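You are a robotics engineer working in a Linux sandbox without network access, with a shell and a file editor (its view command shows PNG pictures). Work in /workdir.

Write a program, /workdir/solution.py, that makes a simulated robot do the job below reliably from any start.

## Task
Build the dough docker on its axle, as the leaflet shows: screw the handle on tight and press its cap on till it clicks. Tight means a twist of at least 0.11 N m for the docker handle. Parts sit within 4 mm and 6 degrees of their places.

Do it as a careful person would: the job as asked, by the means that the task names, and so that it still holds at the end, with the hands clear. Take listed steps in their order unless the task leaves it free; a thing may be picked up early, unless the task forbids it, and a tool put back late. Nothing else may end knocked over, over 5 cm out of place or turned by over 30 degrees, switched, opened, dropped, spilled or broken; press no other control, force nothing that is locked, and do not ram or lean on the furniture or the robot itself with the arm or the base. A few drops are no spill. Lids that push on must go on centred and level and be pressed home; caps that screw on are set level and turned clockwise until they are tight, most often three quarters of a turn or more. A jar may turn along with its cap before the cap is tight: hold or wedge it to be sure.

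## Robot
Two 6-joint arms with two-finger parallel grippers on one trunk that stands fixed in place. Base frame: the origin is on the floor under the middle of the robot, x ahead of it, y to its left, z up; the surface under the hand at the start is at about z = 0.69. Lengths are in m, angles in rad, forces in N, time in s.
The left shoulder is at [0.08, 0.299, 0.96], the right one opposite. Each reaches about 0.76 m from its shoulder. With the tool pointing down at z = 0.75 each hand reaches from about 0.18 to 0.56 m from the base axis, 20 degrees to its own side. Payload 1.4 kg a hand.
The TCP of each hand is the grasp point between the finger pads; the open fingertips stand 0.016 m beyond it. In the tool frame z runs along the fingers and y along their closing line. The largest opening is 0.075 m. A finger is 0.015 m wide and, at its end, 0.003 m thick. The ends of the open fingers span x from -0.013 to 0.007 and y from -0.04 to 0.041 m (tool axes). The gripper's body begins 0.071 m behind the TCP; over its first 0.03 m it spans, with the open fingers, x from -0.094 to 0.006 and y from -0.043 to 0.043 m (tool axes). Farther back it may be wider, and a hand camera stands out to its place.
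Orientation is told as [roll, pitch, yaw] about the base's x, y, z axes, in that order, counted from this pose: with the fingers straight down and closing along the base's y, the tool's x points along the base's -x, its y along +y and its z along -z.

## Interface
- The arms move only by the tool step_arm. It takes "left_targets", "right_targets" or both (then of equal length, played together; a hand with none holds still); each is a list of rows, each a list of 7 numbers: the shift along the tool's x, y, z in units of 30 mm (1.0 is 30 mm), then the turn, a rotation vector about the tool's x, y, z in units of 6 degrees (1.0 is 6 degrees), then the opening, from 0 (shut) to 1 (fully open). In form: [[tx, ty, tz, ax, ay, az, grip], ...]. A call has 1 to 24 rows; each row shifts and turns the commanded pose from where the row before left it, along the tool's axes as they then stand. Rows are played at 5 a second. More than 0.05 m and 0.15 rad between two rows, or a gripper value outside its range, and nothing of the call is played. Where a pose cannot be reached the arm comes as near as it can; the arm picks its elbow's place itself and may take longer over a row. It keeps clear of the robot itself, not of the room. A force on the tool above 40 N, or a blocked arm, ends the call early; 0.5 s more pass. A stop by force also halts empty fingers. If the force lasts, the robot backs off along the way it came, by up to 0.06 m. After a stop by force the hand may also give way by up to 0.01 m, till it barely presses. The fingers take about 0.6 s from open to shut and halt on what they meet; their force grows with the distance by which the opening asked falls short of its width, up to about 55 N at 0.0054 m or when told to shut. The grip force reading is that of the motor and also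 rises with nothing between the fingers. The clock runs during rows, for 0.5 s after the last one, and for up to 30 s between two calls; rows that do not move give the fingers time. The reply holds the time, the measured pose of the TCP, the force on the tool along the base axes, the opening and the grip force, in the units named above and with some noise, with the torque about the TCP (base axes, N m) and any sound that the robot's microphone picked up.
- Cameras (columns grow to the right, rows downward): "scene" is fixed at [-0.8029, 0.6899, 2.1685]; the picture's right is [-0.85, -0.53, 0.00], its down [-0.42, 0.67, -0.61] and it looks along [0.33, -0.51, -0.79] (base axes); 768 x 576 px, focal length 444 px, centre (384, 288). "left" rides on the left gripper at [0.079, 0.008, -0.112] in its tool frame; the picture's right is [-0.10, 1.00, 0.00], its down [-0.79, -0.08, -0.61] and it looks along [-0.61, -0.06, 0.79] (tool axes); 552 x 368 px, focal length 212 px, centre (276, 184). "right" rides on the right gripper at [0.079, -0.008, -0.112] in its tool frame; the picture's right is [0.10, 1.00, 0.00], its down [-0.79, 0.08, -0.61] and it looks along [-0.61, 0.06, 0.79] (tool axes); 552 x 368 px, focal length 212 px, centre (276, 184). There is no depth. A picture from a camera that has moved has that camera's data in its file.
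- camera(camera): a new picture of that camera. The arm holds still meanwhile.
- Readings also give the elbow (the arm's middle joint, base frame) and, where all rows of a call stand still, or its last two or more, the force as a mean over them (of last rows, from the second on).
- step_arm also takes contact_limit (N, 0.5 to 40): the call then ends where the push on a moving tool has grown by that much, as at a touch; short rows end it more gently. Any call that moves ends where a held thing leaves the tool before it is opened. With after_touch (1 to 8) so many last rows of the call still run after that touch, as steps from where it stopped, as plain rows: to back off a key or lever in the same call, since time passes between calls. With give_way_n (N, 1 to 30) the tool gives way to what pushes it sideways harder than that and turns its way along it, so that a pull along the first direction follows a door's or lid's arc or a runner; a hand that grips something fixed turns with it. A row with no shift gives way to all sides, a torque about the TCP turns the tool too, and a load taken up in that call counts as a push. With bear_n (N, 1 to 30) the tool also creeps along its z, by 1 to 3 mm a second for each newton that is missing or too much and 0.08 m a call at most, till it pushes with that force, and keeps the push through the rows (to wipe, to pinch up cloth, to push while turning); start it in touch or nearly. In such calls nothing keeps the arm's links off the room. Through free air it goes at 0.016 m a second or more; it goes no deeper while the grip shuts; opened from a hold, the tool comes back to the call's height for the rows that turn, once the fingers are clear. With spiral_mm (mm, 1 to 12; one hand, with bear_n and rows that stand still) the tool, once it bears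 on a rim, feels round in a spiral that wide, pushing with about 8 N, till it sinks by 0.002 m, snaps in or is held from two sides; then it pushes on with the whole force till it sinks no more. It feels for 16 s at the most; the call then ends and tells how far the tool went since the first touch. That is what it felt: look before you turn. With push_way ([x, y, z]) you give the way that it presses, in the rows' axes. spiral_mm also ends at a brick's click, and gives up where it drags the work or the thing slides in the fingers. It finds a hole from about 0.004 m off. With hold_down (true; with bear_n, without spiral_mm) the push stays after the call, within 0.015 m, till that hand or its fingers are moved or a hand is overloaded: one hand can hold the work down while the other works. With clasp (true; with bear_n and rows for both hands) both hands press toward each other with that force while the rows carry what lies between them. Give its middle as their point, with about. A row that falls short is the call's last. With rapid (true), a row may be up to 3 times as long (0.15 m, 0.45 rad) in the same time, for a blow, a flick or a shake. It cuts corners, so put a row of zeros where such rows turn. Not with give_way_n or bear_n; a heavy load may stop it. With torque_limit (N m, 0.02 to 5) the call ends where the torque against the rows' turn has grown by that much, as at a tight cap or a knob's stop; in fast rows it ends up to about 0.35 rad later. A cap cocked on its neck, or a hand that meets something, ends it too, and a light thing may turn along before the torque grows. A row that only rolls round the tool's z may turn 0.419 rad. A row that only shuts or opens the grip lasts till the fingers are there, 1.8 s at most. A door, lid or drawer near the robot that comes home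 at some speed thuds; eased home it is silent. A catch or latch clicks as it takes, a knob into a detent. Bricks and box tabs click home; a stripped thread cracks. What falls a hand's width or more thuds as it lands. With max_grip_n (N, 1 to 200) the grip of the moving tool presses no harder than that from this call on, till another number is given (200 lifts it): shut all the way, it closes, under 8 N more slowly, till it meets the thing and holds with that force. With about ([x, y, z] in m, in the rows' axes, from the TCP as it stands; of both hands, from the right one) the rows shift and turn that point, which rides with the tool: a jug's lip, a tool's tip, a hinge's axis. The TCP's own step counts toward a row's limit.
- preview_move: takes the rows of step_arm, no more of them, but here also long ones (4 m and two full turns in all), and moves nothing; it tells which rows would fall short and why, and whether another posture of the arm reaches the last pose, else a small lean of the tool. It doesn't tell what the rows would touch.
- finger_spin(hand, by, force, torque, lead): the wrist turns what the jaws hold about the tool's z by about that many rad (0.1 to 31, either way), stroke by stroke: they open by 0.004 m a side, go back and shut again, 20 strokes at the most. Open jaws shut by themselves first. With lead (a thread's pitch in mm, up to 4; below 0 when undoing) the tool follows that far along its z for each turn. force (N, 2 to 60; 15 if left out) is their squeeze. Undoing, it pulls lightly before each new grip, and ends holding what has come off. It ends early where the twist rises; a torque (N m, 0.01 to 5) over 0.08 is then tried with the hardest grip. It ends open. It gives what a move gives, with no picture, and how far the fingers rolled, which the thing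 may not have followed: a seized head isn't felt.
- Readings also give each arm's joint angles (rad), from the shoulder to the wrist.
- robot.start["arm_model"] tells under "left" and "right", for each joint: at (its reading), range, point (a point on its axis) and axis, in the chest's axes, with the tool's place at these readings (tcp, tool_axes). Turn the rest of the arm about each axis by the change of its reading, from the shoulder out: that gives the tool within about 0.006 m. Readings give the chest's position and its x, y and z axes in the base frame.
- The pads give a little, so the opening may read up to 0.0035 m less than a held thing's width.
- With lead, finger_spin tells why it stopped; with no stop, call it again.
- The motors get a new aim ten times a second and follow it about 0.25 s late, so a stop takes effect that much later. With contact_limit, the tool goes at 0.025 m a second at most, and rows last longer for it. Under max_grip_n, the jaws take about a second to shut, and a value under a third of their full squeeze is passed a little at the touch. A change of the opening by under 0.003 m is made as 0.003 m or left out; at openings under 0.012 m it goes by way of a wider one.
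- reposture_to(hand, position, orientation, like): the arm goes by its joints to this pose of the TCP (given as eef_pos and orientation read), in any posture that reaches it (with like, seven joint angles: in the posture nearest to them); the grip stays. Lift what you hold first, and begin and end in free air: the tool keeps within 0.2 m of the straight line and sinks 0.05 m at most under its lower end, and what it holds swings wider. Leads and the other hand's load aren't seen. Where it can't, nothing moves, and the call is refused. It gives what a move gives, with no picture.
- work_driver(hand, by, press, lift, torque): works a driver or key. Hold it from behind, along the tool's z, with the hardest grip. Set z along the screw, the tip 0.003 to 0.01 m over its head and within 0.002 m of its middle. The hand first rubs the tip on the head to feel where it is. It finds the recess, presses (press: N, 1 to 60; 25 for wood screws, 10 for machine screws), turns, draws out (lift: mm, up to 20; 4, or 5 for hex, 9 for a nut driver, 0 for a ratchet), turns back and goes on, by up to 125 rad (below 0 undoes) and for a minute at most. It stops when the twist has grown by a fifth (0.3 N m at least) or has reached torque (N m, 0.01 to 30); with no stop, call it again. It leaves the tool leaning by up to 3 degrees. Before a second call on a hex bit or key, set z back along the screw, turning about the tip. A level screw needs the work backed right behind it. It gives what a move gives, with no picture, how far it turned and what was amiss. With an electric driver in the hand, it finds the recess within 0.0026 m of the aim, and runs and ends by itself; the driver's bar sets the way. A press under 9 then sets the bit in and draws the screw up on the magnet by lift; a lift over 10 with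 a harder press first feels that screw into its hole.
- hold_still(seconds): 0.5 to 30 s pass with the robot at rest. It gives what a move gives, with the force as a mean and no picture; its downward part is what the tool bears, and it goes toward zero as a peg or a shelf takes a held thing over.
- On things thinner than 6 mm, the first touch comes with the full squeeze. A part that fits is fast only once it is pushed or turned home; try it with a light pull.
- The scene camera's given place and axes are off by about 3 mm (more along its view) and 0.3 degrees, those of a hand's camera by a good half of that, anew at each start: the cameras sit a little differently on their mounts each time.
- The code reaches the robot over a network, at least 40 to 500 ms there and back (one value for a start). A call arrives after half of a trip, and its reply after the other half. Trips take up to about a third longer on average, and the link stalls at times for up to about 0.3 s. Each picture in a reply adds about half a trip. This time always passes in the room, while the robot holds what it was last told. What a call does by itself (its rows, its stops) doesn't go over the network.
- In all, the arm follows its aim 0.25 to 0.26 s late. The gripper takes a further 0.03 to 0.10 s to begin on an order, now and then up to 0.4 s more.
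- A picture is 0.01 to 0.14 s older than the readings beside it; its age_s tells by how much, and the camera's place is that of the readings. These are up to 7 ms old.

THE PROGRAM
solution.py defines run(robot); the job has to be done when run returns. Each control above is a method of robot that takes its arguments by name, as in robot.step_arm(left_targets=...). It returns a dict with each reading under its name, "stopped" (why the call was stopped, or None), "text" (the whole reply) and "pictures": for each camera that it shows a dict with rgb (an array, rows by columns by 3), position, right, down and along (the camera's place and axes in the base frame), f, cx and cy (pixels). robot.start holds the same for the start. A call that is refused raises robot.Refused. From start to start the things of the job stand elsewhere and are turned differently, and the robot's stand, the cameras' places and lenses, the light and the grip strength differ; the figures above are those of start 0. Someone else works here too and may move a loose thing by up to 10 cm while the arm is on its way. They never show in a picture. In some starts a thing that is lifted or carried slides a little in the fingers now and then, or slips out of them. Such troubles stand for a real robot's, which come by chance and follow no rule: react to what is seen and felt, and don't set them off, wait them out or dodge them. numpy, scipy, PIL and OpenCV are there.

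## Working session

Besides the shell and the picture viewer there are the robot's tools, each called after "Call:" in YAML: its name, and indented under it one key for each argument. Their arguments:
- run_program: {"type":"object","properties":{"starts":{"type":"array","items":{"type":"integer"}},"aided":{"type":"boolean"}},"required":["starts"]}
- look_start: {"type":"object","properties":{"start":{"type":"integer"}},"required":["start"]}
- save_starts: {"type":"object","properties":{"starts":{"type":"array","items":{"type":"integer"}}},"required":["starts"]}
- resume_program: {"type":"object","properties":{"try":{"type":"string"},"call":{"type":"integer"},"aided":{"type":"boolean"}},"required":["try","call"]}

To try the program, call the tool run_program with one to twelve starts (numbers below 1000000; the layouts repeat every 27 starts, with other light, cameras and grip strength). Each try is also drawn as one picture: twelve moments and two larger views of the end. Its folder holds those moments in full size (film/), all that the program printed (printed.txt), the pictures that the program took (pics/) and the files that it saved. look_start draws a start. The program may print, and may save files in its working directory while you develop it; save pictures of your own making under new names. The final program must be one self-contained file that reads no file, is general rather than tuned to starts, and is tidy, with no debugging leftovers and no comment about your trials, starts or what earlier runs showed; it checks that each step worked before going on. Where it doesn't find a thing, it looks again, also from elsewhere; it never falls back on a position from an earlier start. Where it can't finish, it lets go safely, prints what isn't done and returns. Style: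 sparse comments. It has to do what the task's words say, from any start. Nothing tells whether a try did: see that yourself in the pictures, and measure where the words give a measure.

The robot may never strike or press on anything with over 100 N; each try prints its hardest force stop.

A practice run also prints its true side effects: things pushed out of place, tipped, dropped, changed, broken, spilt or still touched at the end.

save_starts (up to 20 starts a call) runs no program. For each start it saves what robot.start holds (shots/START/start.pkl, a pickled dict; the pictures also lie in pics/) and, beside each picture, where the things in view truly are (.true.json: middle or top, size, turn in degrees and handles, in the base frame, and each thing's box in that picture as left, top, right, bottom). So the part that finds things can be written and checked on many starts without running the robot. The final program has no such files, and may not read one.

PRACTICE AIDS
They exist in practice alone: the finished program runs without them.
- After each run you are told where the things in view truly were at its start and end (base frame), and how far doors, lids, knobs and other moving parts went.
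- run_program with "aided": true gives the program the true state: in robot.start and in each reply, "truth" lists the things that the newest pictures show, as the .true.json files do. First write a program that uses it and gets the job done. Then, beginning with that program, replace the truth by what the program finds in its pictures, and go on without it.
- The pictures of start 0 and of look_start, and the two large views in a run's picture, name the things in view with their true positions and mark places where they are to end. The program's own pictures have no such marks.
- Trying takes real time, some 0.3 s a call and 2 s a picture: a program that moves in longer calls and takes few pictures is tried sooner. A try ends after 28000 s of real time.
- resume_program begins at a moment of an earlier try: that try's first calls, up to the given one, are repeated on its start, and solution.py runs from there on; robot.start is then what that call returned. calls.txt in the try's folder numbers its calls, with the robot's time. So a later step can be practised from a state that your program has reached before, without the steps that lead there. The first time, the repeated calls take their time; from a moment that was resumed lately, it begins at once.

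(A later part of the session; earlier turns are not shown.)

```bash
cd /workdir; sed -n 471,920p dev/job.py
```

```text
        arm.move(next((goal for goal in goals if arm.line(goal, R)), goals[0]), R)

    def spare(self, kind, places):
        """How far a thing's edge would be from the block, the other things and the board's rim at these places."""
        x, y, _ = self.room.local(places).T
        gaps = [outside(np.abs(x) - 0.038, np.abs(y) - 0.038), self.room.inland(places)]
        gaps += [norm((places - m.p)[:, :2]) - radius_of(m.kind) for m in self.map.marks if m.here and m.kind in WIDTHS]
        return np.min(gaps, 0) - radius_of(kind)

    def havens(self, mark):
        """Near places to which a thing can slide straight and where a hand can take it well."""
        kind, lean, found = mark.kind, self.lean_for(mark.kind), 0
        for distance in (0.04, 0.06, 0.09, 0.12, 0.15, 0.18):
            for angle in np.arange(12) * np.pi / 6:
                way = np.r_[mark.p[:2], BOARD + half(kind)] + np.outer(np.linspace(0, distance, 12), heading(angle))
                spare, spot = self.spare(kind, way), Mark(kind, way[-1], (0.01, 0.01, 2e-4))
                spot.spin = mark.spin
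                if spare[-1] > 0.015 and spare.min() > min(spare[0], 0.005) - 0.001 and any(
                        self.stance(arm, spot, lean)[0] > 0.02 for arm, lean in ((self.left, lean), (self.right, 0.35))):
                    found += 1
                    yield spot
            if found > 3:
                break

    def slide_plan(self, mark):
        """The room there is for sliding a thing to a better place, and with which arm and tool axes, and where to."""
        poses, mark.here = [], False
        leans, rolls = (-0.65, -0.35, 0, 0.2, 0.45, 0.7), (0, 0.3, -0.3, 0.6, -0.6)
        for arm, turn, lean, roll in itertools.product(self.arms, np.arange(-8, 9) * 0.3, leans, rolls):
            R = tool(bearing(arm, mark.p) + turn, lean, roll)
            gap = self.leeway(arm, mark, R, half(mark.kind) * UP) if norm((mark.p - arm.base)[:2]) < 0.7 else -1.0
            poses.append((gap, 0.001 * abs(turn) + 0.004 * abs(roll) + 0.004 * abs(lean - 0.4), arm, R))
        plans = [(-1.0, -1.0)]
        for spot in self.havens(mark):
            way = spot.p - mark.p
            for _, cost, arm, R in sorted(poses, key=lambda pose: pose[1] - pose[0])[:25]:
                gap = min(self.leeway(arm, mark, R, hook(mark, way) + share * way) for share in (0, 0.5, 1))
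                plans.append((gap - cost - 0.05 * norm(way) + 0.003 * R[:, 0] @ way / norm(way), gap, arm, R, way))
        mark.here = True
        return max(plans, key=lambda plan: plan[0])[1:]

    def dip(self, arm, mark, p, tips):
        """Set the shut fingertips into a part's bore, or else on its top right behind that."""
        for _ in range(3):
            arm.lower(FINGERTIPS, p + tips, 0.008, 0.0015)
            self.trace(arm, 'hook')  #D
            self.note('hooked', (arm.place_of(FINGERTIPS) - p - tips) * 1e3, arm.force, self.truth(p))  #D
            find = (arm.place_of(FINGERTIPS) - p - tips) @ mark.up[:, 2] > -0.0025 and self.eyes.look(arm, mark).get(mark)
            if not find:
                break
            at, picture = arm.place_of(FINGERTIPS) - tips, self.map.pictures[-1]
            ray = picture.rays(find.uv)
            p = picture.p + ray * ((at - picture.p) @ mark.up[:, 2]) / (ray @ mark.up[:, 2])
            self.note('hooked seen', (at - p) * 1e3)  #D
            if norm(at - p) < 0.0028:
                break

    def slide(self, mark, arm, R, way):
        """Draw a thing along with the shut fingertips in its bore, or push the cap before them."""
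        tips = hook(mark, way)
        self.approach(mark, arm, R, mark.p + tips - R @ FINGERTIPS, 0.0)
        arm.glide(self.sight(arm, mark) + tips - R @ FINGERTIPS + 0.022 * UP, R, step=0.006)
        p = self.sight(arm, mark)
        if mark.kind == 'cap':
            arm.glide(p + tips - R @ FINGERTIPS, R, step=0.004)
            self.note('hooked', (arm.place_of(FINGERTIPS) - p - tips) * 1e3, arm.force, self.truth(p))  #D
            arm.shoot()  #D
            arm.glide(p + tips * [0.7, 0.7, 1] + way - R @ FINGERTIPS, R, step=0.004)
        else:
            self.dip(arm, mark, p, tips)
            at, R = arm.pose()
            arm.glide(at + way, R, step=0.004, pressing=True, bear_n=2, push_way=[float(x) for x in -R[2]])
            arm.restart()
        self.eyes.forget(mark)
        self.lost.append((mark.kind, p + way))
        self.note('drawn', (arm.place_of(FINGERTIPS) - p - way - tips) * 1e3, arm.force)  #D
        arm.shoot()  #D
        self.rise(arm)
        self.eyes.look(arm)
        self.note('slid', self.truth(p + way))  #D

    def free_spot(self, arm):
        """A mark on the board where this hand can set its load down and the left can take it well; and the yaw for that."""
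        held, block = arm.held, self.room.block
        grid = np.mgrid[-0.15:0.151:0.02, -0.38:0.381:0.02, 0:1].reshape(3, -1).T @ rot([0, 0, block.spin]).T
        spots = grid + np.r_[block.p[:2], BOARD + half(held.kind)]
        for mark in self.map.marks:
            if mark.here and mark is not self.eyes.tip:
                spots = spots[norm((spots - mark.p)[:, :2]) > radius_of(held.kind) + (0.08 if mark is block else radius_of(mark.kind) + 0.022)]
        reaches = ((arm, 0.42 + 0.25 * min(held.lean(), 0), 1.1), (self.left, 0.42, 1.0))
        cost = 0.3 * norm(spots - arm.pose()[0]) + sum(w * np.abs(norm((spots - a.base)[:, :2]) - r) for a, r, w in reaches)
        if self.staged:
            cost -= norm(spots - self.staged.p) < 0.012
        best, lean = (TIGHT, None), self.lean_for(held.kind)
        for p in spots[np.argsort(cost)][:120]:
            mark = Mark(held.kind, p, (0.004, 0.004, 2e-4))
            mark.spin = snap(held.kind, 0, 0) + bearing(self.left, p)
            gap, yaw = self.stance(arm, mark, np.clip(held.lean(), *LEANS))
            if gap > best[0]:
                best = max(best, (min(gap, self.stance(self.left, mark, lean)[0]), (mark, yaw)), key=lambda b: b[0])
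            if best[0] > 0.02:
                break
        if not best[1]:
            raise Trouble('no free place to set a thing down')
        self.note('put', best[1][0].p, best[1][1], best[0])  #D
        return best[1]

    def put(self, arm):
        held = arm.held
        mark, yaw = self.free_spot(arm)
        self.room.park(self.arms[arm is self.left])
        self.room.travel(arm, arm.solve(*held.carry(mark.p + LIFT, yaw)))
        self.eyes.look(arm)
        arm.glide(*held.carry(mark.p + 0.01 * UP, yaw), step=0.006)
        arm.sink(held.p, mark.p[2] - 0.01)
        self.trace(arm, 'set')  #D
        self.staged = self.map.add(held.kind, np.r_[arm.place_of(held.p)[:2], mark.p[2]], mark.spread)
        self.staged.spin = mark.spin
        arm.release(opening(held.kind))
        self.rise(arm)
        if held.kind == 'handle':
            self.room.posts['handle'] = (self.staged.p, 0.018, BOARD + 0.07)
        self.sight(arm, self.staged)

    def recount(self):
        """Look for what has gone missing."""
        while self.lost:
            kind, place = self.lost.pop()
            self.eyes.search(kind, self.due[kind], place)

    def choose(self, marks):
        """The best of these things to take, with its plan; None where one had to be slid to a better place first."""
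        marks = sorted(marks, key=lambda m: (m.failures, m is not self.staged, m.hits < 3, norm(m.p - self.eyes.tip.p)))
        best = (-1.0,)
        for mark in marks:
            gap, *plan = self.plan(mark)
            best = max(best, (gap, mark, *plan), key=lambda b: b[0])
            if gap > ROOMY:
                break
        for mark in marks:
            if best[0] < SNUG and mark.kind in SHAPES:
                gap, *plan = self.slide_plan(mark)
                self.note('slide plan', mark.p, gap, plan and (plan[0].side, plan[1][:, 2], plan[2]))  #D
                if gap > max(best[0], BARELY):
                    self.slide(mark, *plan)
                    return None
        if best[0] < BARELY:
            raise Trouble(f'a {marks[0].kind} cannot be reached')
        return best[1:]

    def clear_block(self):
        """While the axle is bare, move away what could not be taken well beside a full one."""
        tip, posts = self.eyes.tip, self.room.posts
        for _ in range(5):
            self.recount()
            posts['stack'] = (tip.p, PIN_RADIUS, CROWN)
            known = [m for kind, count in self.due.items() for m in sorted(self.map.of(kind), key=lambda m: -m.hits)[:count]]
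            cramped = [m for m in known if norm((m.p - tip.p)[:2]) < 0.1 and self.plan(m)[0] < SNUG]
            del posts['stack']
            if not cramped:
                break
            plan = self.choose(cramped)
            if plan:
                self.pick(*plan)
                self.put(plan[1])

    def fetch(self, kind):
        """Get a thing of this kind into the left hand; returns the yaw for the work on the axle."""
        for _ in range(5):
            self.recount()
            if not self.eyes.search(kind, 1, self.eyes.tip.p, thorough=True):
                raise Trouble(f'no {kind} was found')
            plan = self.choose(self.map.of(kind))
            if not plan:
                continue
            _, arm, _, lean = plan
            self.pick(*plan)
            yaw = self.over_axle(arm.held) if arm is self.left else None
            if yaw is not None:
                return yaw
            if arm is self.left and arm.held.lean() < lean == self.lean_for(kind):
                self.shortfall += 0.03
            self.put(arm)
        raise Trouble(f'the {kind} could not be brought to the axle')

    def hover(self, yaw, top, aside):
        """Hold the thing over the axle, so far ahead and to the left of it, with its underside just over this height."""
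        arm, eyes, held = self.left, self.eyes, self.left.held
        low, shift = top + half(held.kind) + 0.006, rot([0, 0, yaw]) @ np.r_[aside, 0]
        if norm(arm.place_of(held.p) - eyes.axis(low)) > 0.04:
            self.room.travel(arm, arm.solve(*held.carry(eyes.axis(low + 0.025), yaw)))
        else:
            self.rise(arm, 0.008 * UP)
            arm.move(*held.carry(eyes.axis(low + 0.025), yaw))
        eyes.look(arm)
        arm.move(*held.carry(eyes.axis(low) + shift, yaw), step=0.005)
        eyes.look(arm)
        aim = eyes.axis(top + half(held.kind)) + shift
        arm.centre(held.p, aim, 0.006)
        self.note('hover', aside, eyes.tip.p, self.truth(eyes.axis(0.81)))  #D
        return aim

    def gauge(self, yaw, top):
        """Rest the held thing's rim on top of the axle; returns the height that the model gives for its underside there."""
        arm, held = self.left, self.left.held
        if arm.sink(held.p, self.hover(yaw, top, (0, RIMS[held.kind]))[2] - 0.009):
            raise Trouble('the top of the axle was not felt')
        self.trace(arm, 'gauge')  #D
        touch = Touch(arm, held.p - half(held.kind) * held.axes[:, 2], top)
        self.note('gauged', touch.excess()[0] * 1e3)  #D
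        if held.kind == 'flange':
            self.map.feel(touch)
        return top + touch.excess()[0]

    def mate(self, yaw, top, depth):
        """Slip the held thing over the top of the axle, at least this deep."""
        arm = self.left
        for aside in ((0, 0), (0.0025, 0), (-0.0025, 0), (0, 0.002), (0, -0.002), (0.005, 0), (-0.005, 0)):
            aim = self.hover(yaw, top, aside) - depth * UP
            free = arm.sink(arm.held.p, aim[2])
            self.trace(arm, 'mate')  #D
            if free:
                return aim
        raise Trouble(f'the {arm.held.kind} does not go on')

    def grasp(self, kind):
        """How the left hand means to hold a thing."""
        return Held(kind, grip_point(kind), tool(0, self.lean_for(kind)).T)

    def facing(self, grip):
        yaw = self.over_axle(grip)
        if yaw is None:
            raise Trouble('the hand cannot work on the axle')
        return yaw

    def watch(self, kind, z, turn=0.0):
        """Have the empty left hand stand just before the axle at this height."""
        arm, grip = self.left, self.grasp(kind)
        off = arm.place_of(grip.p) - self.eyes.axis(z)
        if turn or abs(norm(off[:2]) - 0.05) > 0.015 or abs(off[2]) > 0.02:
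            yaw = self.facing(grip) + turn
            self.room.park(self.right)
            self.room.travel(arm, arm.solve(*grip.carry(self.eyes.axis(z) - 0.05 * heading(yaw), yaw)))

    def thread(self, yaw):
        """Put the held part over the tip and take it down as far as the hand can follow."""
        arm, held, eyes = self.left, self.left.held, self.eyes
        if eyes.top == COLLAR:
            self.gauge(yaw, TIP)
        aim = np.r_[self.mate(yaw, TIP, 0.01)[:2], max(eyes.top + half(held.kind) + 0.006, TIP - 0.062)]
        R = arm.pose()[1]
        arm.glide(aim - R @ held.p, R, step=0.004, pressing=True)
        self.note('lower', aim[2], (arm.place_of(held.p) - aim) * 1e3, arm.force)  #D

    def threaded(self, kind, sure):
        eyes = self.eyes
        self.watch(kind, max(eyes.top + 0.025, TIP - 0.047))
        seen, known = eyes.stacked(self.left, kind), len(self.map.of(kind))
        if not (sure and seen) and (eyes.search(kind, max(known + 1, self.due[kind]), eyes.tip.p) or not (sure or seen)):
            return False
        eyes.top, eyes.last = eyes.top + 2 * half(kind), kind
        self.room.posts['stack'] = (eyes.tip.p, PIN_RADIUS, eyes.top)
        return True

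    def swing(self, grip, z, yaw, **options):
        """Take the hand round the axle to this yaw; False where the twist stops it."""
        arm = self.left
        path, start = [arm.q], arm.yaw()
        for turn in np.linspace(0, wrap(yaw - start), int(abs(wrap(yaw - start)) / 0.09) + 2)[1:]:
            path.append(arm.solve(*grip.carry(self.eyes.axis(z), start + turn), path[-1]))
            if path[-1] is None:
                raise Trouble('the hand cannot go round the axle')
        return arm.follow(path[1:], rest=2, **options)

    def seat_handle(self, yaw):
        arm = self.left
        aim = self.mate(yaw, self.gauge(yaw, TIP), 0.004)
        arm.sink(arm.held.p, aim[2] - 0.008)
        self.trace(arm, 'seat')  #D
        self.swing(arm.held, arm.place_of(arm.held.p)[2] - 0.001, yaw - np.pi / 2, pressing=True, torque_limit=TWIST)
        self.note('first stroke', arm.place_of(arm.held.p), arm.yaw(), arm.force, arm.torque)  #D

    def seated(self, kind, _, bottom=SEATED):
        for turn in (0.0, -0.8, -1.4):
            with suppress(Trouble):
                self.watch(kind, bottom + 0.05, turn)
            if self.eyes.mounted(self.left, bottom):
                self.note('seated', self.eyes.tip.p, self.eyes.tip.spin, self.truth(self.eyes.tip.p))  #D
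                return True
        return False

    def tighten(self):
        arm, eyes, grip = self.left, self.eyes, self.grasp('handle')
        first, z, stops = self.facing(grip), SEATED + 0.034, 0
        yaw = snap('handle', first - np.pi / 4 + 0.15, eyes.tip.spin)
        p, R = grip.carry(eyes.axis(z), yaw)
        arm.grip = opening('handle') / OPENING
        self.room.travel(arm, arm.solve(p - 0.05 * heading(yaw) + 0.015 * UP, R))
        arm.move(p, R)
        for _ in range(40):
            arm.centre(CLASP, eyes.axis(z), within=0.003)
            arm.jaws(0, max_grip_n=35)
            if abs(arm.width - WIDTHS['handle']) > 0.003:
                raise Trouble('the handle was not gripped well')
            start = arm.yaw()
            free = self.swing(grip, z, min(first - np.pi / 2, start - 0.3), pressing=True, torque_limit=TWIST)
            self.turned += start - arm.yaw()
            deep = self.turned > 6 * np.pi
            stops = stops * deep if free else stops + 1
            self.note('stroke', start, arm.yaw(), stops, (arm.place_of(CLASP) - eyes.axis(z)) * 1e3, arm.width, arm.force, arm.torque)  #D
            arm.release(opening('handle'))
            if stops >= (2 if deep else 4):
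                return
            self.swing(grip, z, snap('handle', first - np.pi / 4 + 0.15, arm.yaw()))
        raise Trouble('the handle does not get tight')

    def seat_cap(self, yaw):
        arm = self.left
        self.clicks = arm.clicks
        try:
            self.mate(yaw, self.gauge(yaw, CROWN), 0.003)
            arm.push(15)
        except Trouble:
            if arm.clicks == self.clicks:
                raise
        self.note('pushed', arm.clicks - self.clicks, arm.place_of(PINCH), arm.force)  #D

    def capped(self, kind, _):
        """Whether the cap has clicked, if need be under a harder push of the fingertips."""
        arm, eyes = self.left, self.eyes
        tips = Held(kind, FINGERTIPS, self.grasp(kind).axes)
        self.room.posts['axle'] = (eyes.tip.p, 0.018, CROWN + 0.006)
        arm.shoot(); self.note('cap', self.truth(self.eyes.axis(CROWN)))  #D
        for force in (15, 19, 23):
            if arm.clicks > self.clicks:
                break
            p, R = tips.carry(eyes.axis(CROWN + 0.012), self.facing(tips))
            arm.grip = 0.0
            self.room.travel(arm, arm.solve(p + 0.02 * UP, R))
            eyes.look(arm)
            arm.move(p, R, step=0.005)
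            arm.centre(FINGERTIPS, eyes.axis(CROWN + 0.004), 0.006)
            arm.push(force)
            self.note('pressed', arm.clicks - self.clicks, arm.place_of(FINGERTIPS), arm.force)  #D
            arm.move(p + 0.02 * UP, R)
        return arm.clicks > self.clicks

    def recover(self):
        """Get both hands empty and into free air."""
        for arm in self.arms:
            p, R = arm.pose()
            close = self.eyes.tip and norm((p - self.eyes.tip.p)[:2]) < 0.035
            if arm.held:
                clear = self.room.posts['axle'][2] + half(arm.held.kind) + 0.025 if close else BOARD + half(arm.held.kind) + 0.04
                if p[2] < clear:
                    self.rise(arm, (clear + 0.013 - p[2]) * UP)
                self.put(arm)
            elif close:
                if arm.grip < 0.01:
                    arm.release(0.052)
                arm.move(p - 0.05 * heading(arm.yaw()) + 0.015 * UP, R)
            elif p[2] < BOARD + 0.06:
                arm.release(arm.width + 0.008 if arm.grip < 0.01 and arm.width > 0.01 else max(arm.width, 0.015))
                self.rise(arm)

    def attempt(self, step, *what):
        """Free the hands and do a step, again where it goes wrong."""
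        for _ in range(8):
            try:
                self.recover()
                return step(*what)
            except Trouble as trouble:
                self.note('TROUBLE', trouble)  #D
                last = trouble
                if isinstance(trouble, Dropped):
                    self.lost.append((trouble.kind, trouble.place))
        raise last

    def bring(self, kind, place):
        """Fetch a thing, place it on the axle and let go; False where it slips out there before that."""
        yaw = self.fetch(kind)
        try:
            place(yaw)
        except Dropped as trouble:
            if norm((trouble.place - self.eyes.tip.p)[:2]) > 0.04:
                raise
            self.note('DROPPED', trouble, self.left.place_of(PINCH))  #D
            return False
        self.left.release(opening(kind))
        return True

    def fit(self, kind, place, check):
        for _ in range(4):
            if self.attempt(check, kind, self.attempt(self.bring, kind, place)):
                self.due[kind] -= 1
                self.todo.pop(0)
                return
            self.note('TROUBLE check failed', kind)  #D
            self.lost.append((kind, self.eyes.tip.p))
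        raise Trouble(f'the {kind} does not stay on the axle')

    def build(self):
        self.attempt(self.eyes.survey)
        for m in self.map.marks: self.note('mark', m.kind, m.hits, m.p, m.spin, self.truth(m.p))  #D
        self.lost += [(kind, self.eyes.tip.p) for kind in self.due]
        with suppress(Trouble):
            self.attempt(self.clear_block)
        self.note('CLEARED')  #D
        for kind in STACK:
            self.fit(kind, self.thread, self.threaded)
        self.fit('handle', self.seat_handle, self.seated)
        self.attempt(self.tighten)
        if not self.attempt(self.seated, 'handle', True, SHOULDER):
            raise Trouble('the handle is not seen on the axle')
        self.todo.pop(0)
        self.fit('cap', self.seat_cap, self.capped)

    def retire(self):
        """Set down what is held and take both hands away."""
        for arm in self.arms:
            try:
                self.attempt(self.room.park, arm)
            except Trouble:
                if arm.held:
                    arm.sink(arm.held.p, BOARD - 0.01)
                    arm.release(OPENING)
                self.attempt(self.room.park, arm)


def run(robot):
    robot = Rec(robot)  #D
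    job = Job(robot)
    for stage in (job.build, job.retire):
        try:
            stage()
        except Trouble as trouble:
            print(f'Stopped: {trouble}.')
        except Exception:  #D
            import traceback; robot.note(traceback.format_exc()); print('CRASH')  #D
    print('Not done: ' + ', '.join(job.todo) + '.' if job.todo else 'The docker is built.')
    robot.note('END', job.todo); robot.save(); print(' ' * 2500)  #D
```

```bash
cd /workdir; cat dev/room.py dev/vis.py
```

```text
def hand_balls(width):
    """Centres (tool axes) and radii of balls that cover the hand, fingertips first."""
    finger = np.array([[0.001, 0.002, 0.012, 0.005], [-0.005, 0.006, -0.008, 0.011], [-0.012, 0.014, -0.032, 0.02],
                       [-0.018, 0.02, -0.058, 0.022], [-0.045, 0.01, -0.06, 0.018]]) + [0, width / 2, 0, 0]
    half = np.vstack([finger, [[x, 0.028, -0.086, 0.018] for x in (-0.08, -0.045, -0.01)]])
    body = [[-0.044, 0, -0.12, 0.045], [-0.044, 0, -0.17, 0.045], [0.03, 0, -0.12, 0.03], [0.088, 0, -0.125, 0.032]]
    return np.vstack([np.stack([half, half * [1, -1, 1, 1]], 1).reshape(-1, 4), body])


def arm_balls(arm, q, width):
    """Centres and radii of balls over the hand, its load and the forearm."""
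    hand = np.vstack([hand_balls(width)] + ([arm.held.balls()] if arm.held else []))
    p, R = arm.model(q)[:2]
    return np.vstack([p + hand[:, :3] @ R.T, forearm(arm.chain(q)[3])]), np.r_[hand[:, 3], [0.05] * 4]


def forearm(joints):
    return np.array([joints[4], joints[3], 0.7 * joints[3] + 0.3 * joints[2], 0.4 * joints[3] + 0.6 * joints[2]])


def trunk_gap(arm, q):
    """How far the arm is from where the robot halts it before its own trunk, mast and shoulders."""
    guard = np.array([[x, side * y, -0.057, r] for x, y, r in ((-0.068, 0.04, 0.049), (-0.01, 0.047, 0.042)) for side in (-1, 1)]
                     + [[0.088, 0, -0.121, 0.037], [0.046, 0, -0.116, 0.035], [-0.046, 0, -0.173, 0.055], [0, 0, 0, 0.03]])
    p, R, _, joints = arm.chain(q)
    x, y, z = np.vstack([p + guard[:, :3] @ R.T, forearm(joints)]).T
    gaps = [outside(x - 0.145, np.abs(y) - 0.43, np.abs(z - 0.825) - 0.02), np.hypot(x + 0.08, y) - 0.05,
            outside(np.hypot(x - 0.06, np.abs(y) - 0.3) - 0.055, np.abs(z - 0.95) - 0.06)]
    return (np.min(gaps, 0) - np.r_[guard[:, 3], [0.05] * 4]).min()


def outside(*sides):
    """Distance from a box or post, given the distances beyond each pair of its sides."""
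    sides = np.stack(np.broadcast_arrays(*sides), -1)
    return norm(np.maximum(sides, 0)) + np.minimum(sides.max(-1), 0)


class Room:
    """What the arms must keep clear of, and routes round it."""

    TUCKED = np.array([-0.15, 1.7, 1.2])

    def __init__(self, arms):
        self.arms, self.posts, self.block = arms, {}, None

    def local(self, points):
        """Places in the board's axes, from the top of the block in its middle."""
        return (points - self.block.p) @ rot([0, 0, self.block.spin])

    def inland(self, points):
        """How far places lie inside the board's rim."""
        return (BOARD_HALF - np.abs(self.local(points)[..., :2])).min(-1)

    def fixed(self, points, but=()):
        """Distance of each point from the posts, the block, the leaflet and the wall."""
        x, y, z = points.T
        gaps = [outside(np.hypot(x - p[0], y - p[1]) - radius, z - top)
                for name, (p, radius, top) in self.posts.items() if name not in but]
        if self.block:
            x, y, z = self.local(points).T
            gaps += [outside(np.abs(x) - 0.038, np.abs(y) - 0.038, z), 0.425 - x,
                     np.max([0.45 * (z + 0.045) - 0.89 * (x - 0.225), np.abs(y) - 0.21, z - 0.215], 0)]
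        else:
            gaps.append(z - TIP)
        return np.min(gaps, 0)

    def gaps(self, arm, q, width=None, but=()):
        """Each ball's distance from the things round it and the robot itself; then its height over the board."""
        centres, radii = arm_balls(arm, q, width or (arm.width if arm.held else arm.grip * OPENING))
        gaps = [self.fixed(centres, but), trunk_gap(arm, q) + radii]
        if 'arm' not in but:
            other = self.arms[arm is self.arms[0]]
            if not np.array_equal(other.covered[0], other.q):
                other.covered = (other.q, *arm_balls(other, other.q, other.width))
            gaps.append((norm(centres[:, None] - other.covered[1]) - other.covered[2]).min(1) - 0.015)
        return np.min(gaps, 0) - radii, centres[:, 2] - radii - BOARD

    def clearance(self, arm, q, **how):
        return min(g.min() for g in self.gaps(arm, q, **how))

    def vias(self, arm, start, goal):
        """Postures to go round by: over the straight way, and for an empty hand also drawn in toward the shoulder."""
        dice = np.random.default_rng(0)
        (p, R), (to, axes) = arm.model(start)[:2], arm.model(goal)[:2]
        vias = []
        for t in np.clip(dice.uniform(-0.3, 1.3, 90), 0, 1):
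            at = p + t * (to - p) + dice.normal(size=3) * dice.uniform(0, 0.07)
            at[2] += dice.uniform() * (max(p[2], to[2], TIP) + 0.07 - at[2])
            vias.append(arm.solve(at, rot(t * turn_of(axes @ R.T)) @ R, start + t * (goal - start)))
        drawn = start + (goal - start) * np.clip(dice.uniform(-0.3, 1.3, (20 if arm.held else 120, 1)), 0, 1)
        drawn[:, 1:4] += dice.uniform(0, 1, (len(drawn), 1)) * (self.TUCKED - drawn[:, 1:4])
        drawn += dice.normal(size=drawn.shape) * [0.2, 0.15, 0.25, 0.2, 0.1, 0.1]
        vias += list(np.clip(drawn, arm.limits[:, 0] + 0.1, arm.limits[:, 1] - 0.1))
        return [q for q in vias if q is not None and q[2] > 0.65]

    def route(self, arm, start, goal, margin):
        """Corners of a short clear way in joint space, or None."""
        ends = [(q, self.clearance(arm, q) - 0.003) for q in (start, goal)]

        def clear(q):
            return self.clearance(arm, q) > min([margin] + [gap + 2 * margin * norm(q - end) for end, gap in ends])

        def passable(a, b):
            return all(clear(q) for q in np.linspace(a, b, int(np.abs(b - a).max() / 0.04) + 2))

        def length(*corners):
            return norm(np.diff(corners, axis=0) * [1, 1, 1, 0.3, 0.3, 0.3]).sum()

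        if passable(start, goal):
            return [start, goal]
        outs, backs = [], []
        for via in sorted(filter(clear, self.vias(arm, start, goal)), key=lambda q: length(start, q, goal)):
            out, back = passable(start, via), passable(goal, via)
            if out and back:
                return [start, via, goal]
            outs += [via] * out
            backs += [via] * back
        pairs = sorted(itertools.product(outs, backs), key=lambda pair: length(start, *pair, goal))
        return next(([start, a, b, goal] for a, b in pairs[:150] if passable(a, b)), None)

    def travel(self, arm, goal):
        if goal is None:
            raise Trouble('a place is out of reach')
        corners = self.route(arm, arm.q, goal, 0.025) or self.route(arm, arm.q, goal, 0.012)
        if corners is None:
            raise Trouble('no clear way')
        path = []
        for a, b in zip(corners, corners[1:]):
            count = int(np.abs(b - a).max() / 0.055) + 2
            path += [a + (b - a) * (0.6 * t + 0.4 * t * t * (3 - 2 * t)) for t in np.arange(1, count + 1) / count] + [b]
        if not arm.follow(path):
            raise Trouble('the arm was stopped')
        if np.abs(arm.q - goal).max() > 0.03:
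            arm.follow(np.linspace(arm.q, goal, 5)[1:])

    def park(self, arm):
        goal = np.r_[-0.5, self.TUCKED, 1.57, 0]
        if np.abs(arm.q - goal).max() > 0.1:
            self.travel(arm, goal)


# Outer radius, bore radius and thickness of the flat parts.
SHAPES = {'wheel': (0.0171, 0.0054, 0.009), 'spacer': (0.0129, 0.0053, 0.008),
          'flange': (0.02, 0.0054, 0.009), 'cap': (0.0127, 0.0, 0.012)}
PIN_RADIUS, PIN_PITCH, BLUE = 0.028, np.pi / 6, -0.24


def reach_of(kind):
    return PIN_RADIUS if kind == 'wheel' else SHAPES[kind][0]


def warmth(rgb):
    return np.log((rgb[..., 0] + 8) / (rgb[..., 2] + 8))


def soft(inside, blur):
    """Share of each pixel that lies where the field is positive."""
    gy, gx = np.gradient(inside)
    return 0.5 + 0.5 * np.tanh(0.85 * inside / (np.hypot(gx, gy) + 1e-9) / blur)


def circle(radius, heights, count=16):
    return np.array([radius * heading(a) + z * UP for a in np.arange(count) * 2 * np.pi / count for z in heights])


def draw_part(kind, eye, rays, spin, blur):
    """Cover of a flat part's faces in a patch of pixels, seen from eye in the part's axes."""
    radius, bore, height = SHAPES[kind]
    slope = (rays[..., 0] + 1j * rays[..., 1]) / np.minimum(rays[..., 2], -0.05)
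    mid = eye[0] + 1j * eye[1] - eye[2] * slope
    high, low = mid + slope * height / 2, mid - slope * height / 2
    t = np.clip((high * np.conj(high - low)).real / (np.abs(high - low) ** 2 + 1e-12), 0, 1)
    top = soft(radius - np.abs(high), blur)
    side = np.maximum(soft(radius - np.abs(high + t * (low - high)), blur) - top, 0)
    faces = []
    if kind == 'wheel':
        back = np.exp(-1j * (np.round((np.angle(mid) - spin) / PIN_PITCH) * PIN_PITCH + spin))
        at, way = mid * back, slope * back
        off = np.abs(at.imag) / np.sqrt(1 + way.imag ** 2)
        out = PIN_RADIUS - at.real + way.real * way.imag * at.imag / (1 + way.imag ** 2)
        inside = np.minimum(0.001 + 0.12 * out - off, out) / np.abs(np.gradient(mid, axis=1))
        pins = (0.5 + 0.5 * np.tanh(0.85 * inside / blur)) * (1 - top) * (1 - side * soft(radius - np.abs(mid), blur))
        side = side * (1 - pins)
        faces.append(pins)
    if bore:
        hole = soft(bore - np.abs(high), blur)
        through = np.minimum(hole, soft(bore - np.abs(low), blur))
        top = top - hole
        faces += [through, hole - through]
    return [top, side] + faces


def smooth(image, weight, sigma):
    """Local mean of the image over the weighted pixels."""
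    total = np.dstack([image * weight[..., None], weight]).astype(np.float32)
    total = cv2.GaussianBlur(total, (0, 0), sigma) + 0.003 * np.float32(cv2.mean(total)[:total.shape[2]])
    return total[..., :-1] / (total[..., -1:] + 1e-9)


class Patch:
    """The unmasked pixels round some points, to be explained as coloured layers before a smooth background."""

    def __init__(self, picture, points):
        self.picture, size = picture, np.array(picture.free.shape[::-1])
        uv = picture.pixels(points)
        low = np.clip(np.floor(uv.min(0) - 3), 0, size - 3).astype(int)
        high = np.clip(np.ceil(uv.max(0) + 4), low + 3, size).astype(int)
        self.box = np.s_[low[1]:high[1], low[0]:high[0]]
        self.uv = np.dstack(np.mgrid[self.box][::-1])
        hull = np.zeros(self.uv.shape[:2], np.uint8)
        cv2.fillConvexPoly(hull, cv2.convexHull(np.round(np.clip(uv - low, -999, 999)).astype(np.int32)), 1)
        self.use = (cv2.dilate(hull, np.ones((5, 5), np.uint8)) > 0) & picture.free[self.box]
        self.size, self.image, self.rays = self.use.sum(), picture.rgb[self.box], picture.rays(self.uv)
        self.sigma = 1.5 + 0.015 * np.sqrt(self.size)

    def draw(self, kind, p, up, spin, blur):
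        return draw_part(kind, (self.picture.p - p) @ up, self.rays @ up, spin, blur)

    def explain(self, layers):
        self.ground = np.maximum(1 - sum(layers), 0)
        rest = self.image.copy()
        for cover in (layers[0], self.ground):
            rest -= cover[..., None] * smooth(self.image, np.square(cover * cover) * self.use, self.sigma)
        A, rest = np.stack([cover[self.use] for cover in layers], 1), rest[self.use]
        self.rest = rest - A @ np.linalg.solve(A.T @ A + 1e-2 * np.eye(A.shape[1]), A.T @ rest)
        return self.rest.ravel()

    def misfit(self):
        """The share of the patch's detail that the layers leave unexplained."""
        rest = np.zeros_like(self.image)
        rest[self.use] = self.rest
        left, detail = [(image - smooth(image, self.use, self.sigma))[self.use].std() for image in (rest, self.image)]
        return left / (detail + 1e-6)

    def colours(self, cover):
        return self.image[self.use & (cover >= 0.8 * cover[self.use].max())]

    def seek(self, layers, reach):
        """How well, and at which shift in pixels, the layers' edges agree best with the picture's."""
        rows, columns = self.box
        edges = np.pad(self.picture.edges, ((reach, reach), (reach, reach), (0, 0)))
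        window = edges[rows.start:rows.stop + 2 * reach, columns.start:columns.stop + 2 * reach]
        score = 0.0
        for cover in (sum(layers), layers[0]):
            cover = cover.astype(np.float32)
            pattern = cover - cv2.GaussianBlur(cover, (0, 0), 2.5)
            for channel in cv2.split(window):
                score = score + cv2.matchTemplate(channel, pattern, cv2.TM_CCORR) ** 2 / (np.square(pattern).sum() + 1)
        _, best, _, place = cv2.minMaxLoc(score)
        return best, np.array(place) - reach


def descend(residual, v, rounds=10):
    """Robust Gauss-Newton on parameters that are scaled to about a pixel each."""
    def cost(r):
        return np.sqrt(1 + (r / 10) ** 2).sum()

    v = np.array(v, float)
    r = residual(v)
    for _ in range(rounds):
        J = np.stack([(residual(v + 0.02 * e) - r) / 0.02 for e in np.eye(len(v))], 1)
        weighted = J.T / np.sqrt(1 + (r / 10) ** 2)
        step = -np.linalg.solve(weighted @ J + 1e-3 * np.eye(len(v)), weighted @ r)
        step *= min(1, 2 / (np.abs(step).max() + 1e-9))
        for stride in (2.0, 0.9, 0.3):
            tried = residual(v + stride * step)
            if cost(tried) < cost(r):
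                v, r = v + stride * step, tried
                break
        else:
            break
        if np.abs(step).max() < 0.03:
            break
    residual(v)
    return v


class Find:
    """A thing fitted to a picture near p: in its own plane, or also in distance and in tilt about a given axis."""

    def __init__(self, picture, kind, p, up=np.eye(3), reach=0.004, spin=None, depth=False, hinge=None):
        self.kind, self.p, self.up, self.spin, self.misfit = kind, p, up, spin or 0.0, 9.0
        bounds = circle(reach_of(kind) + 0.005, (-0.007, 0.007)) @ up.T
        patch = Patch(picture, p + bounds)
        if patch.size < 50:
            return
        distance = norm(p - picture.p)
        pixel = max(distance / picture.f, 0.0007)
        spins = [self.spin] if spin is not None or kind != 'wheel' else np.arange(6) * PIN_PITCH / 6
        tries = [(*patch.seek(patch.draw(kind, p, up, s, 0.9), int(reach / pixel) + 2), s) for s in spins]
        _, shift, spin = max(tries, key=lambda result: result[0])
        ray = picture.rays(picture.pixels(p) + shift)
        p = picture.p + ray * (distance / norm(ray) if depth else (p - picture.p) @ up[:, 2] / (ray @ up[:, 2]))
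        patch = self.patch = Patch(picture, p + bounds)
        if patch.size < 50:
            return
        ways = np.array([up[:, 0], up[:, 1], 3 * (p - picture.p) / distance]) * pixel

        def residual(v):
            shape = np.r_[v[2:], 0, 0]
            self.p, self.spin = p + shape[:3] @ ways, spin + 0.05 * v[1]
            self.up = up if hinge is None else rot(0.04 * shape[3] * hinge) @ up
            self.layers = patch.draw(kind, self.p, self.up, self.spin, 0.9 * np.exp(0.3 * v[0]))
            return np.r_[patch.explain(self.layers), 10 * v[0], 3 * shape[3]]

        descend(residual, np.zeros(4 + depth + (hinge is not None)))
        self.misfit, self.uv = patch.misfit(), picture.pixels(self.p)
        self.colour, self.side = [np.median(patch.colours(cover), 0) for cover in self.layers[:2]]
        ground = patch.colours(patch.ground)
        self.ground = np.median(ground[warmth(ground) >= np.median(warmth(ground))], 0)

    def plausible(self, limit=0.78):
        if self.misfit > limit or warmth(self.ground) - warmth(self.colour) < 0.12:
            return False
        if self.kind == 'spacer':
            return min(warmth(self.colour), warmth(self.side)) < BLUE
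        top, side = self.colour.sum() / self.ground.sum(), self.side.sum() / self.ground.sum()
        return -0.3 < warmth(self.colour) < 0.45 and (top < 0.6 or top < 0.9 and side < 0.6 if self.kind == 'cap' else top > 0.6)


def from_above(picture, z, cell=0.002):
    """The picture redrawn on a level plane: colours, validity and the place of each cell."""
    steps = np.arange(-0.48, 0.48, cell, dtype=np.float32)
    places = np.stack(np.meshgrid(picture.p[0] + steps, picture.p[1] + steps, [z]), -1)[:, :, 0]
    uv = picture.pixels(places).astype(np.float32)
    valid = cv2.remap(picture.free.astype(np.float32), uv, None, cv2.INTER_NEAREST) > 0
    valid &= norm(places - picture.p) < min(0.55, 3.2 * (picture.p[2] - z))
    x, y, width, height = cv2.boundingRect(valid.astype(np.uint8))
    box = np.s_[y:y + max(height, 2), x:x + max(width, 2)]
    return cv2.remap(picture.rgb, uv[box], None, cv2.INTER_LINEAR), valid[box], places[box]


def candidates(picture):
    """Places on the board where a ring of one colour stands out from the wood round it."""
    cell = 0.002
    rgb, valid, places = from_above(picture, BOARD + 0.008, cell)
    fields = (np.dstack([warmth(rgb), np.log(rgb.mean(2) + 8), np.ones(valid.shape)]) * valid[..., None]).astype(np.float32)
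    distance = np.hypot(*np.mgrid[-18:19, -18:19]) * cell

    def mean(inner, outer):
        kernel = ((distance >= inner) & (distance <= outer)).astype(np.float32)
        total = cv2.filter2D(fields, -1, kernel / kernel.sum(), borderType=cv2.BORDER_CONSTANT)
        return total[..., 0] / (total[..., 2] + 1e-3), total[..., 1] / (total[..., 2] + 1e-3), total[..., 2]

    found = []
    for kinds, ring, beyond in ((['spacer'], (0.005, 0.012), (0.016, 0.022)), (['cap'], (0, 0.012), (0.016, 0.022)),
                                (['wheel', 'flange'], (0.007, 0.018), (0.028, 0.036))):
        warm, light, share = mean(*ring)
        around, lit, shown = mean(*beyond)
        if kinds == ['spacer']:
            score = (around - warm - 0.4) * (warm < -0.15)
        elif kinds == ['cap']:
            score = (lit - light - 0.3) * (warm > -0.3) * (around - warm > 0.1)
        else:
            score = (around - warm + 0.5 * (light - lit) - 0.12) * (np.abs(warm) < 0.45) * (lit - light < 0.4)
        score = (score * (share > 0.8) * (shown > 0.55) * (around > 0.12)).astype(np.float32)
        for v, u in np.argwhere((score > 0.05) & (score == cv2.dilate(score, np.ones((19, 19), np.uint8)))):
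            if all(norm(places[v, u] - other) > 0.02 for _, other in found):
                found.append((kinds, places[v, u]))
    return found


def pierced(picture, top):
    """Whether a bore shows at this place, which tells a part from the rim of the board."""
    near = top + np.array([[x, y, 0] for x in np.arange(-3, 4) for y in np.arange(-3, 4)]) * 0.002
    uv = picture.pixels(near[:, None] + np.vstack([np.zeros(3), circle(0.011, [0], 8)])).astype(np.float32)
    light = np.log(cv2.remap(picture.rgb[..., 2], uv, None, cv2.INTER_LINEAR, borderMode=cv2.BORDER_REPLICATE) + 8)
    return (np.sort(light[:, 1:], 1)[:, 1] - light[:, 0]).max() > 0.12


def find_parts(picture, most=40, near=None):
    near = picture.p if near is None else near
    finds = []
    likely = [(kinds, top) for kinds, top in candidates(picture) if len(kinds) == 1 or pierced(picture, top)]
    for kinds, top in sorted(likely, key=lambda c: norm(c[1] - near))[:most]:
        tries = [Find(picture, k, np.r_[top[:2], BOARD + SHAPES[k][2] / 2]) for k in kinds]
        best = min(tries, key=lambda f: f.misfit)
        if best.plausible() and all(norm(best.p - f.p) > 0.015 for f in finds):
            finds.append(best)
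    return finds
```

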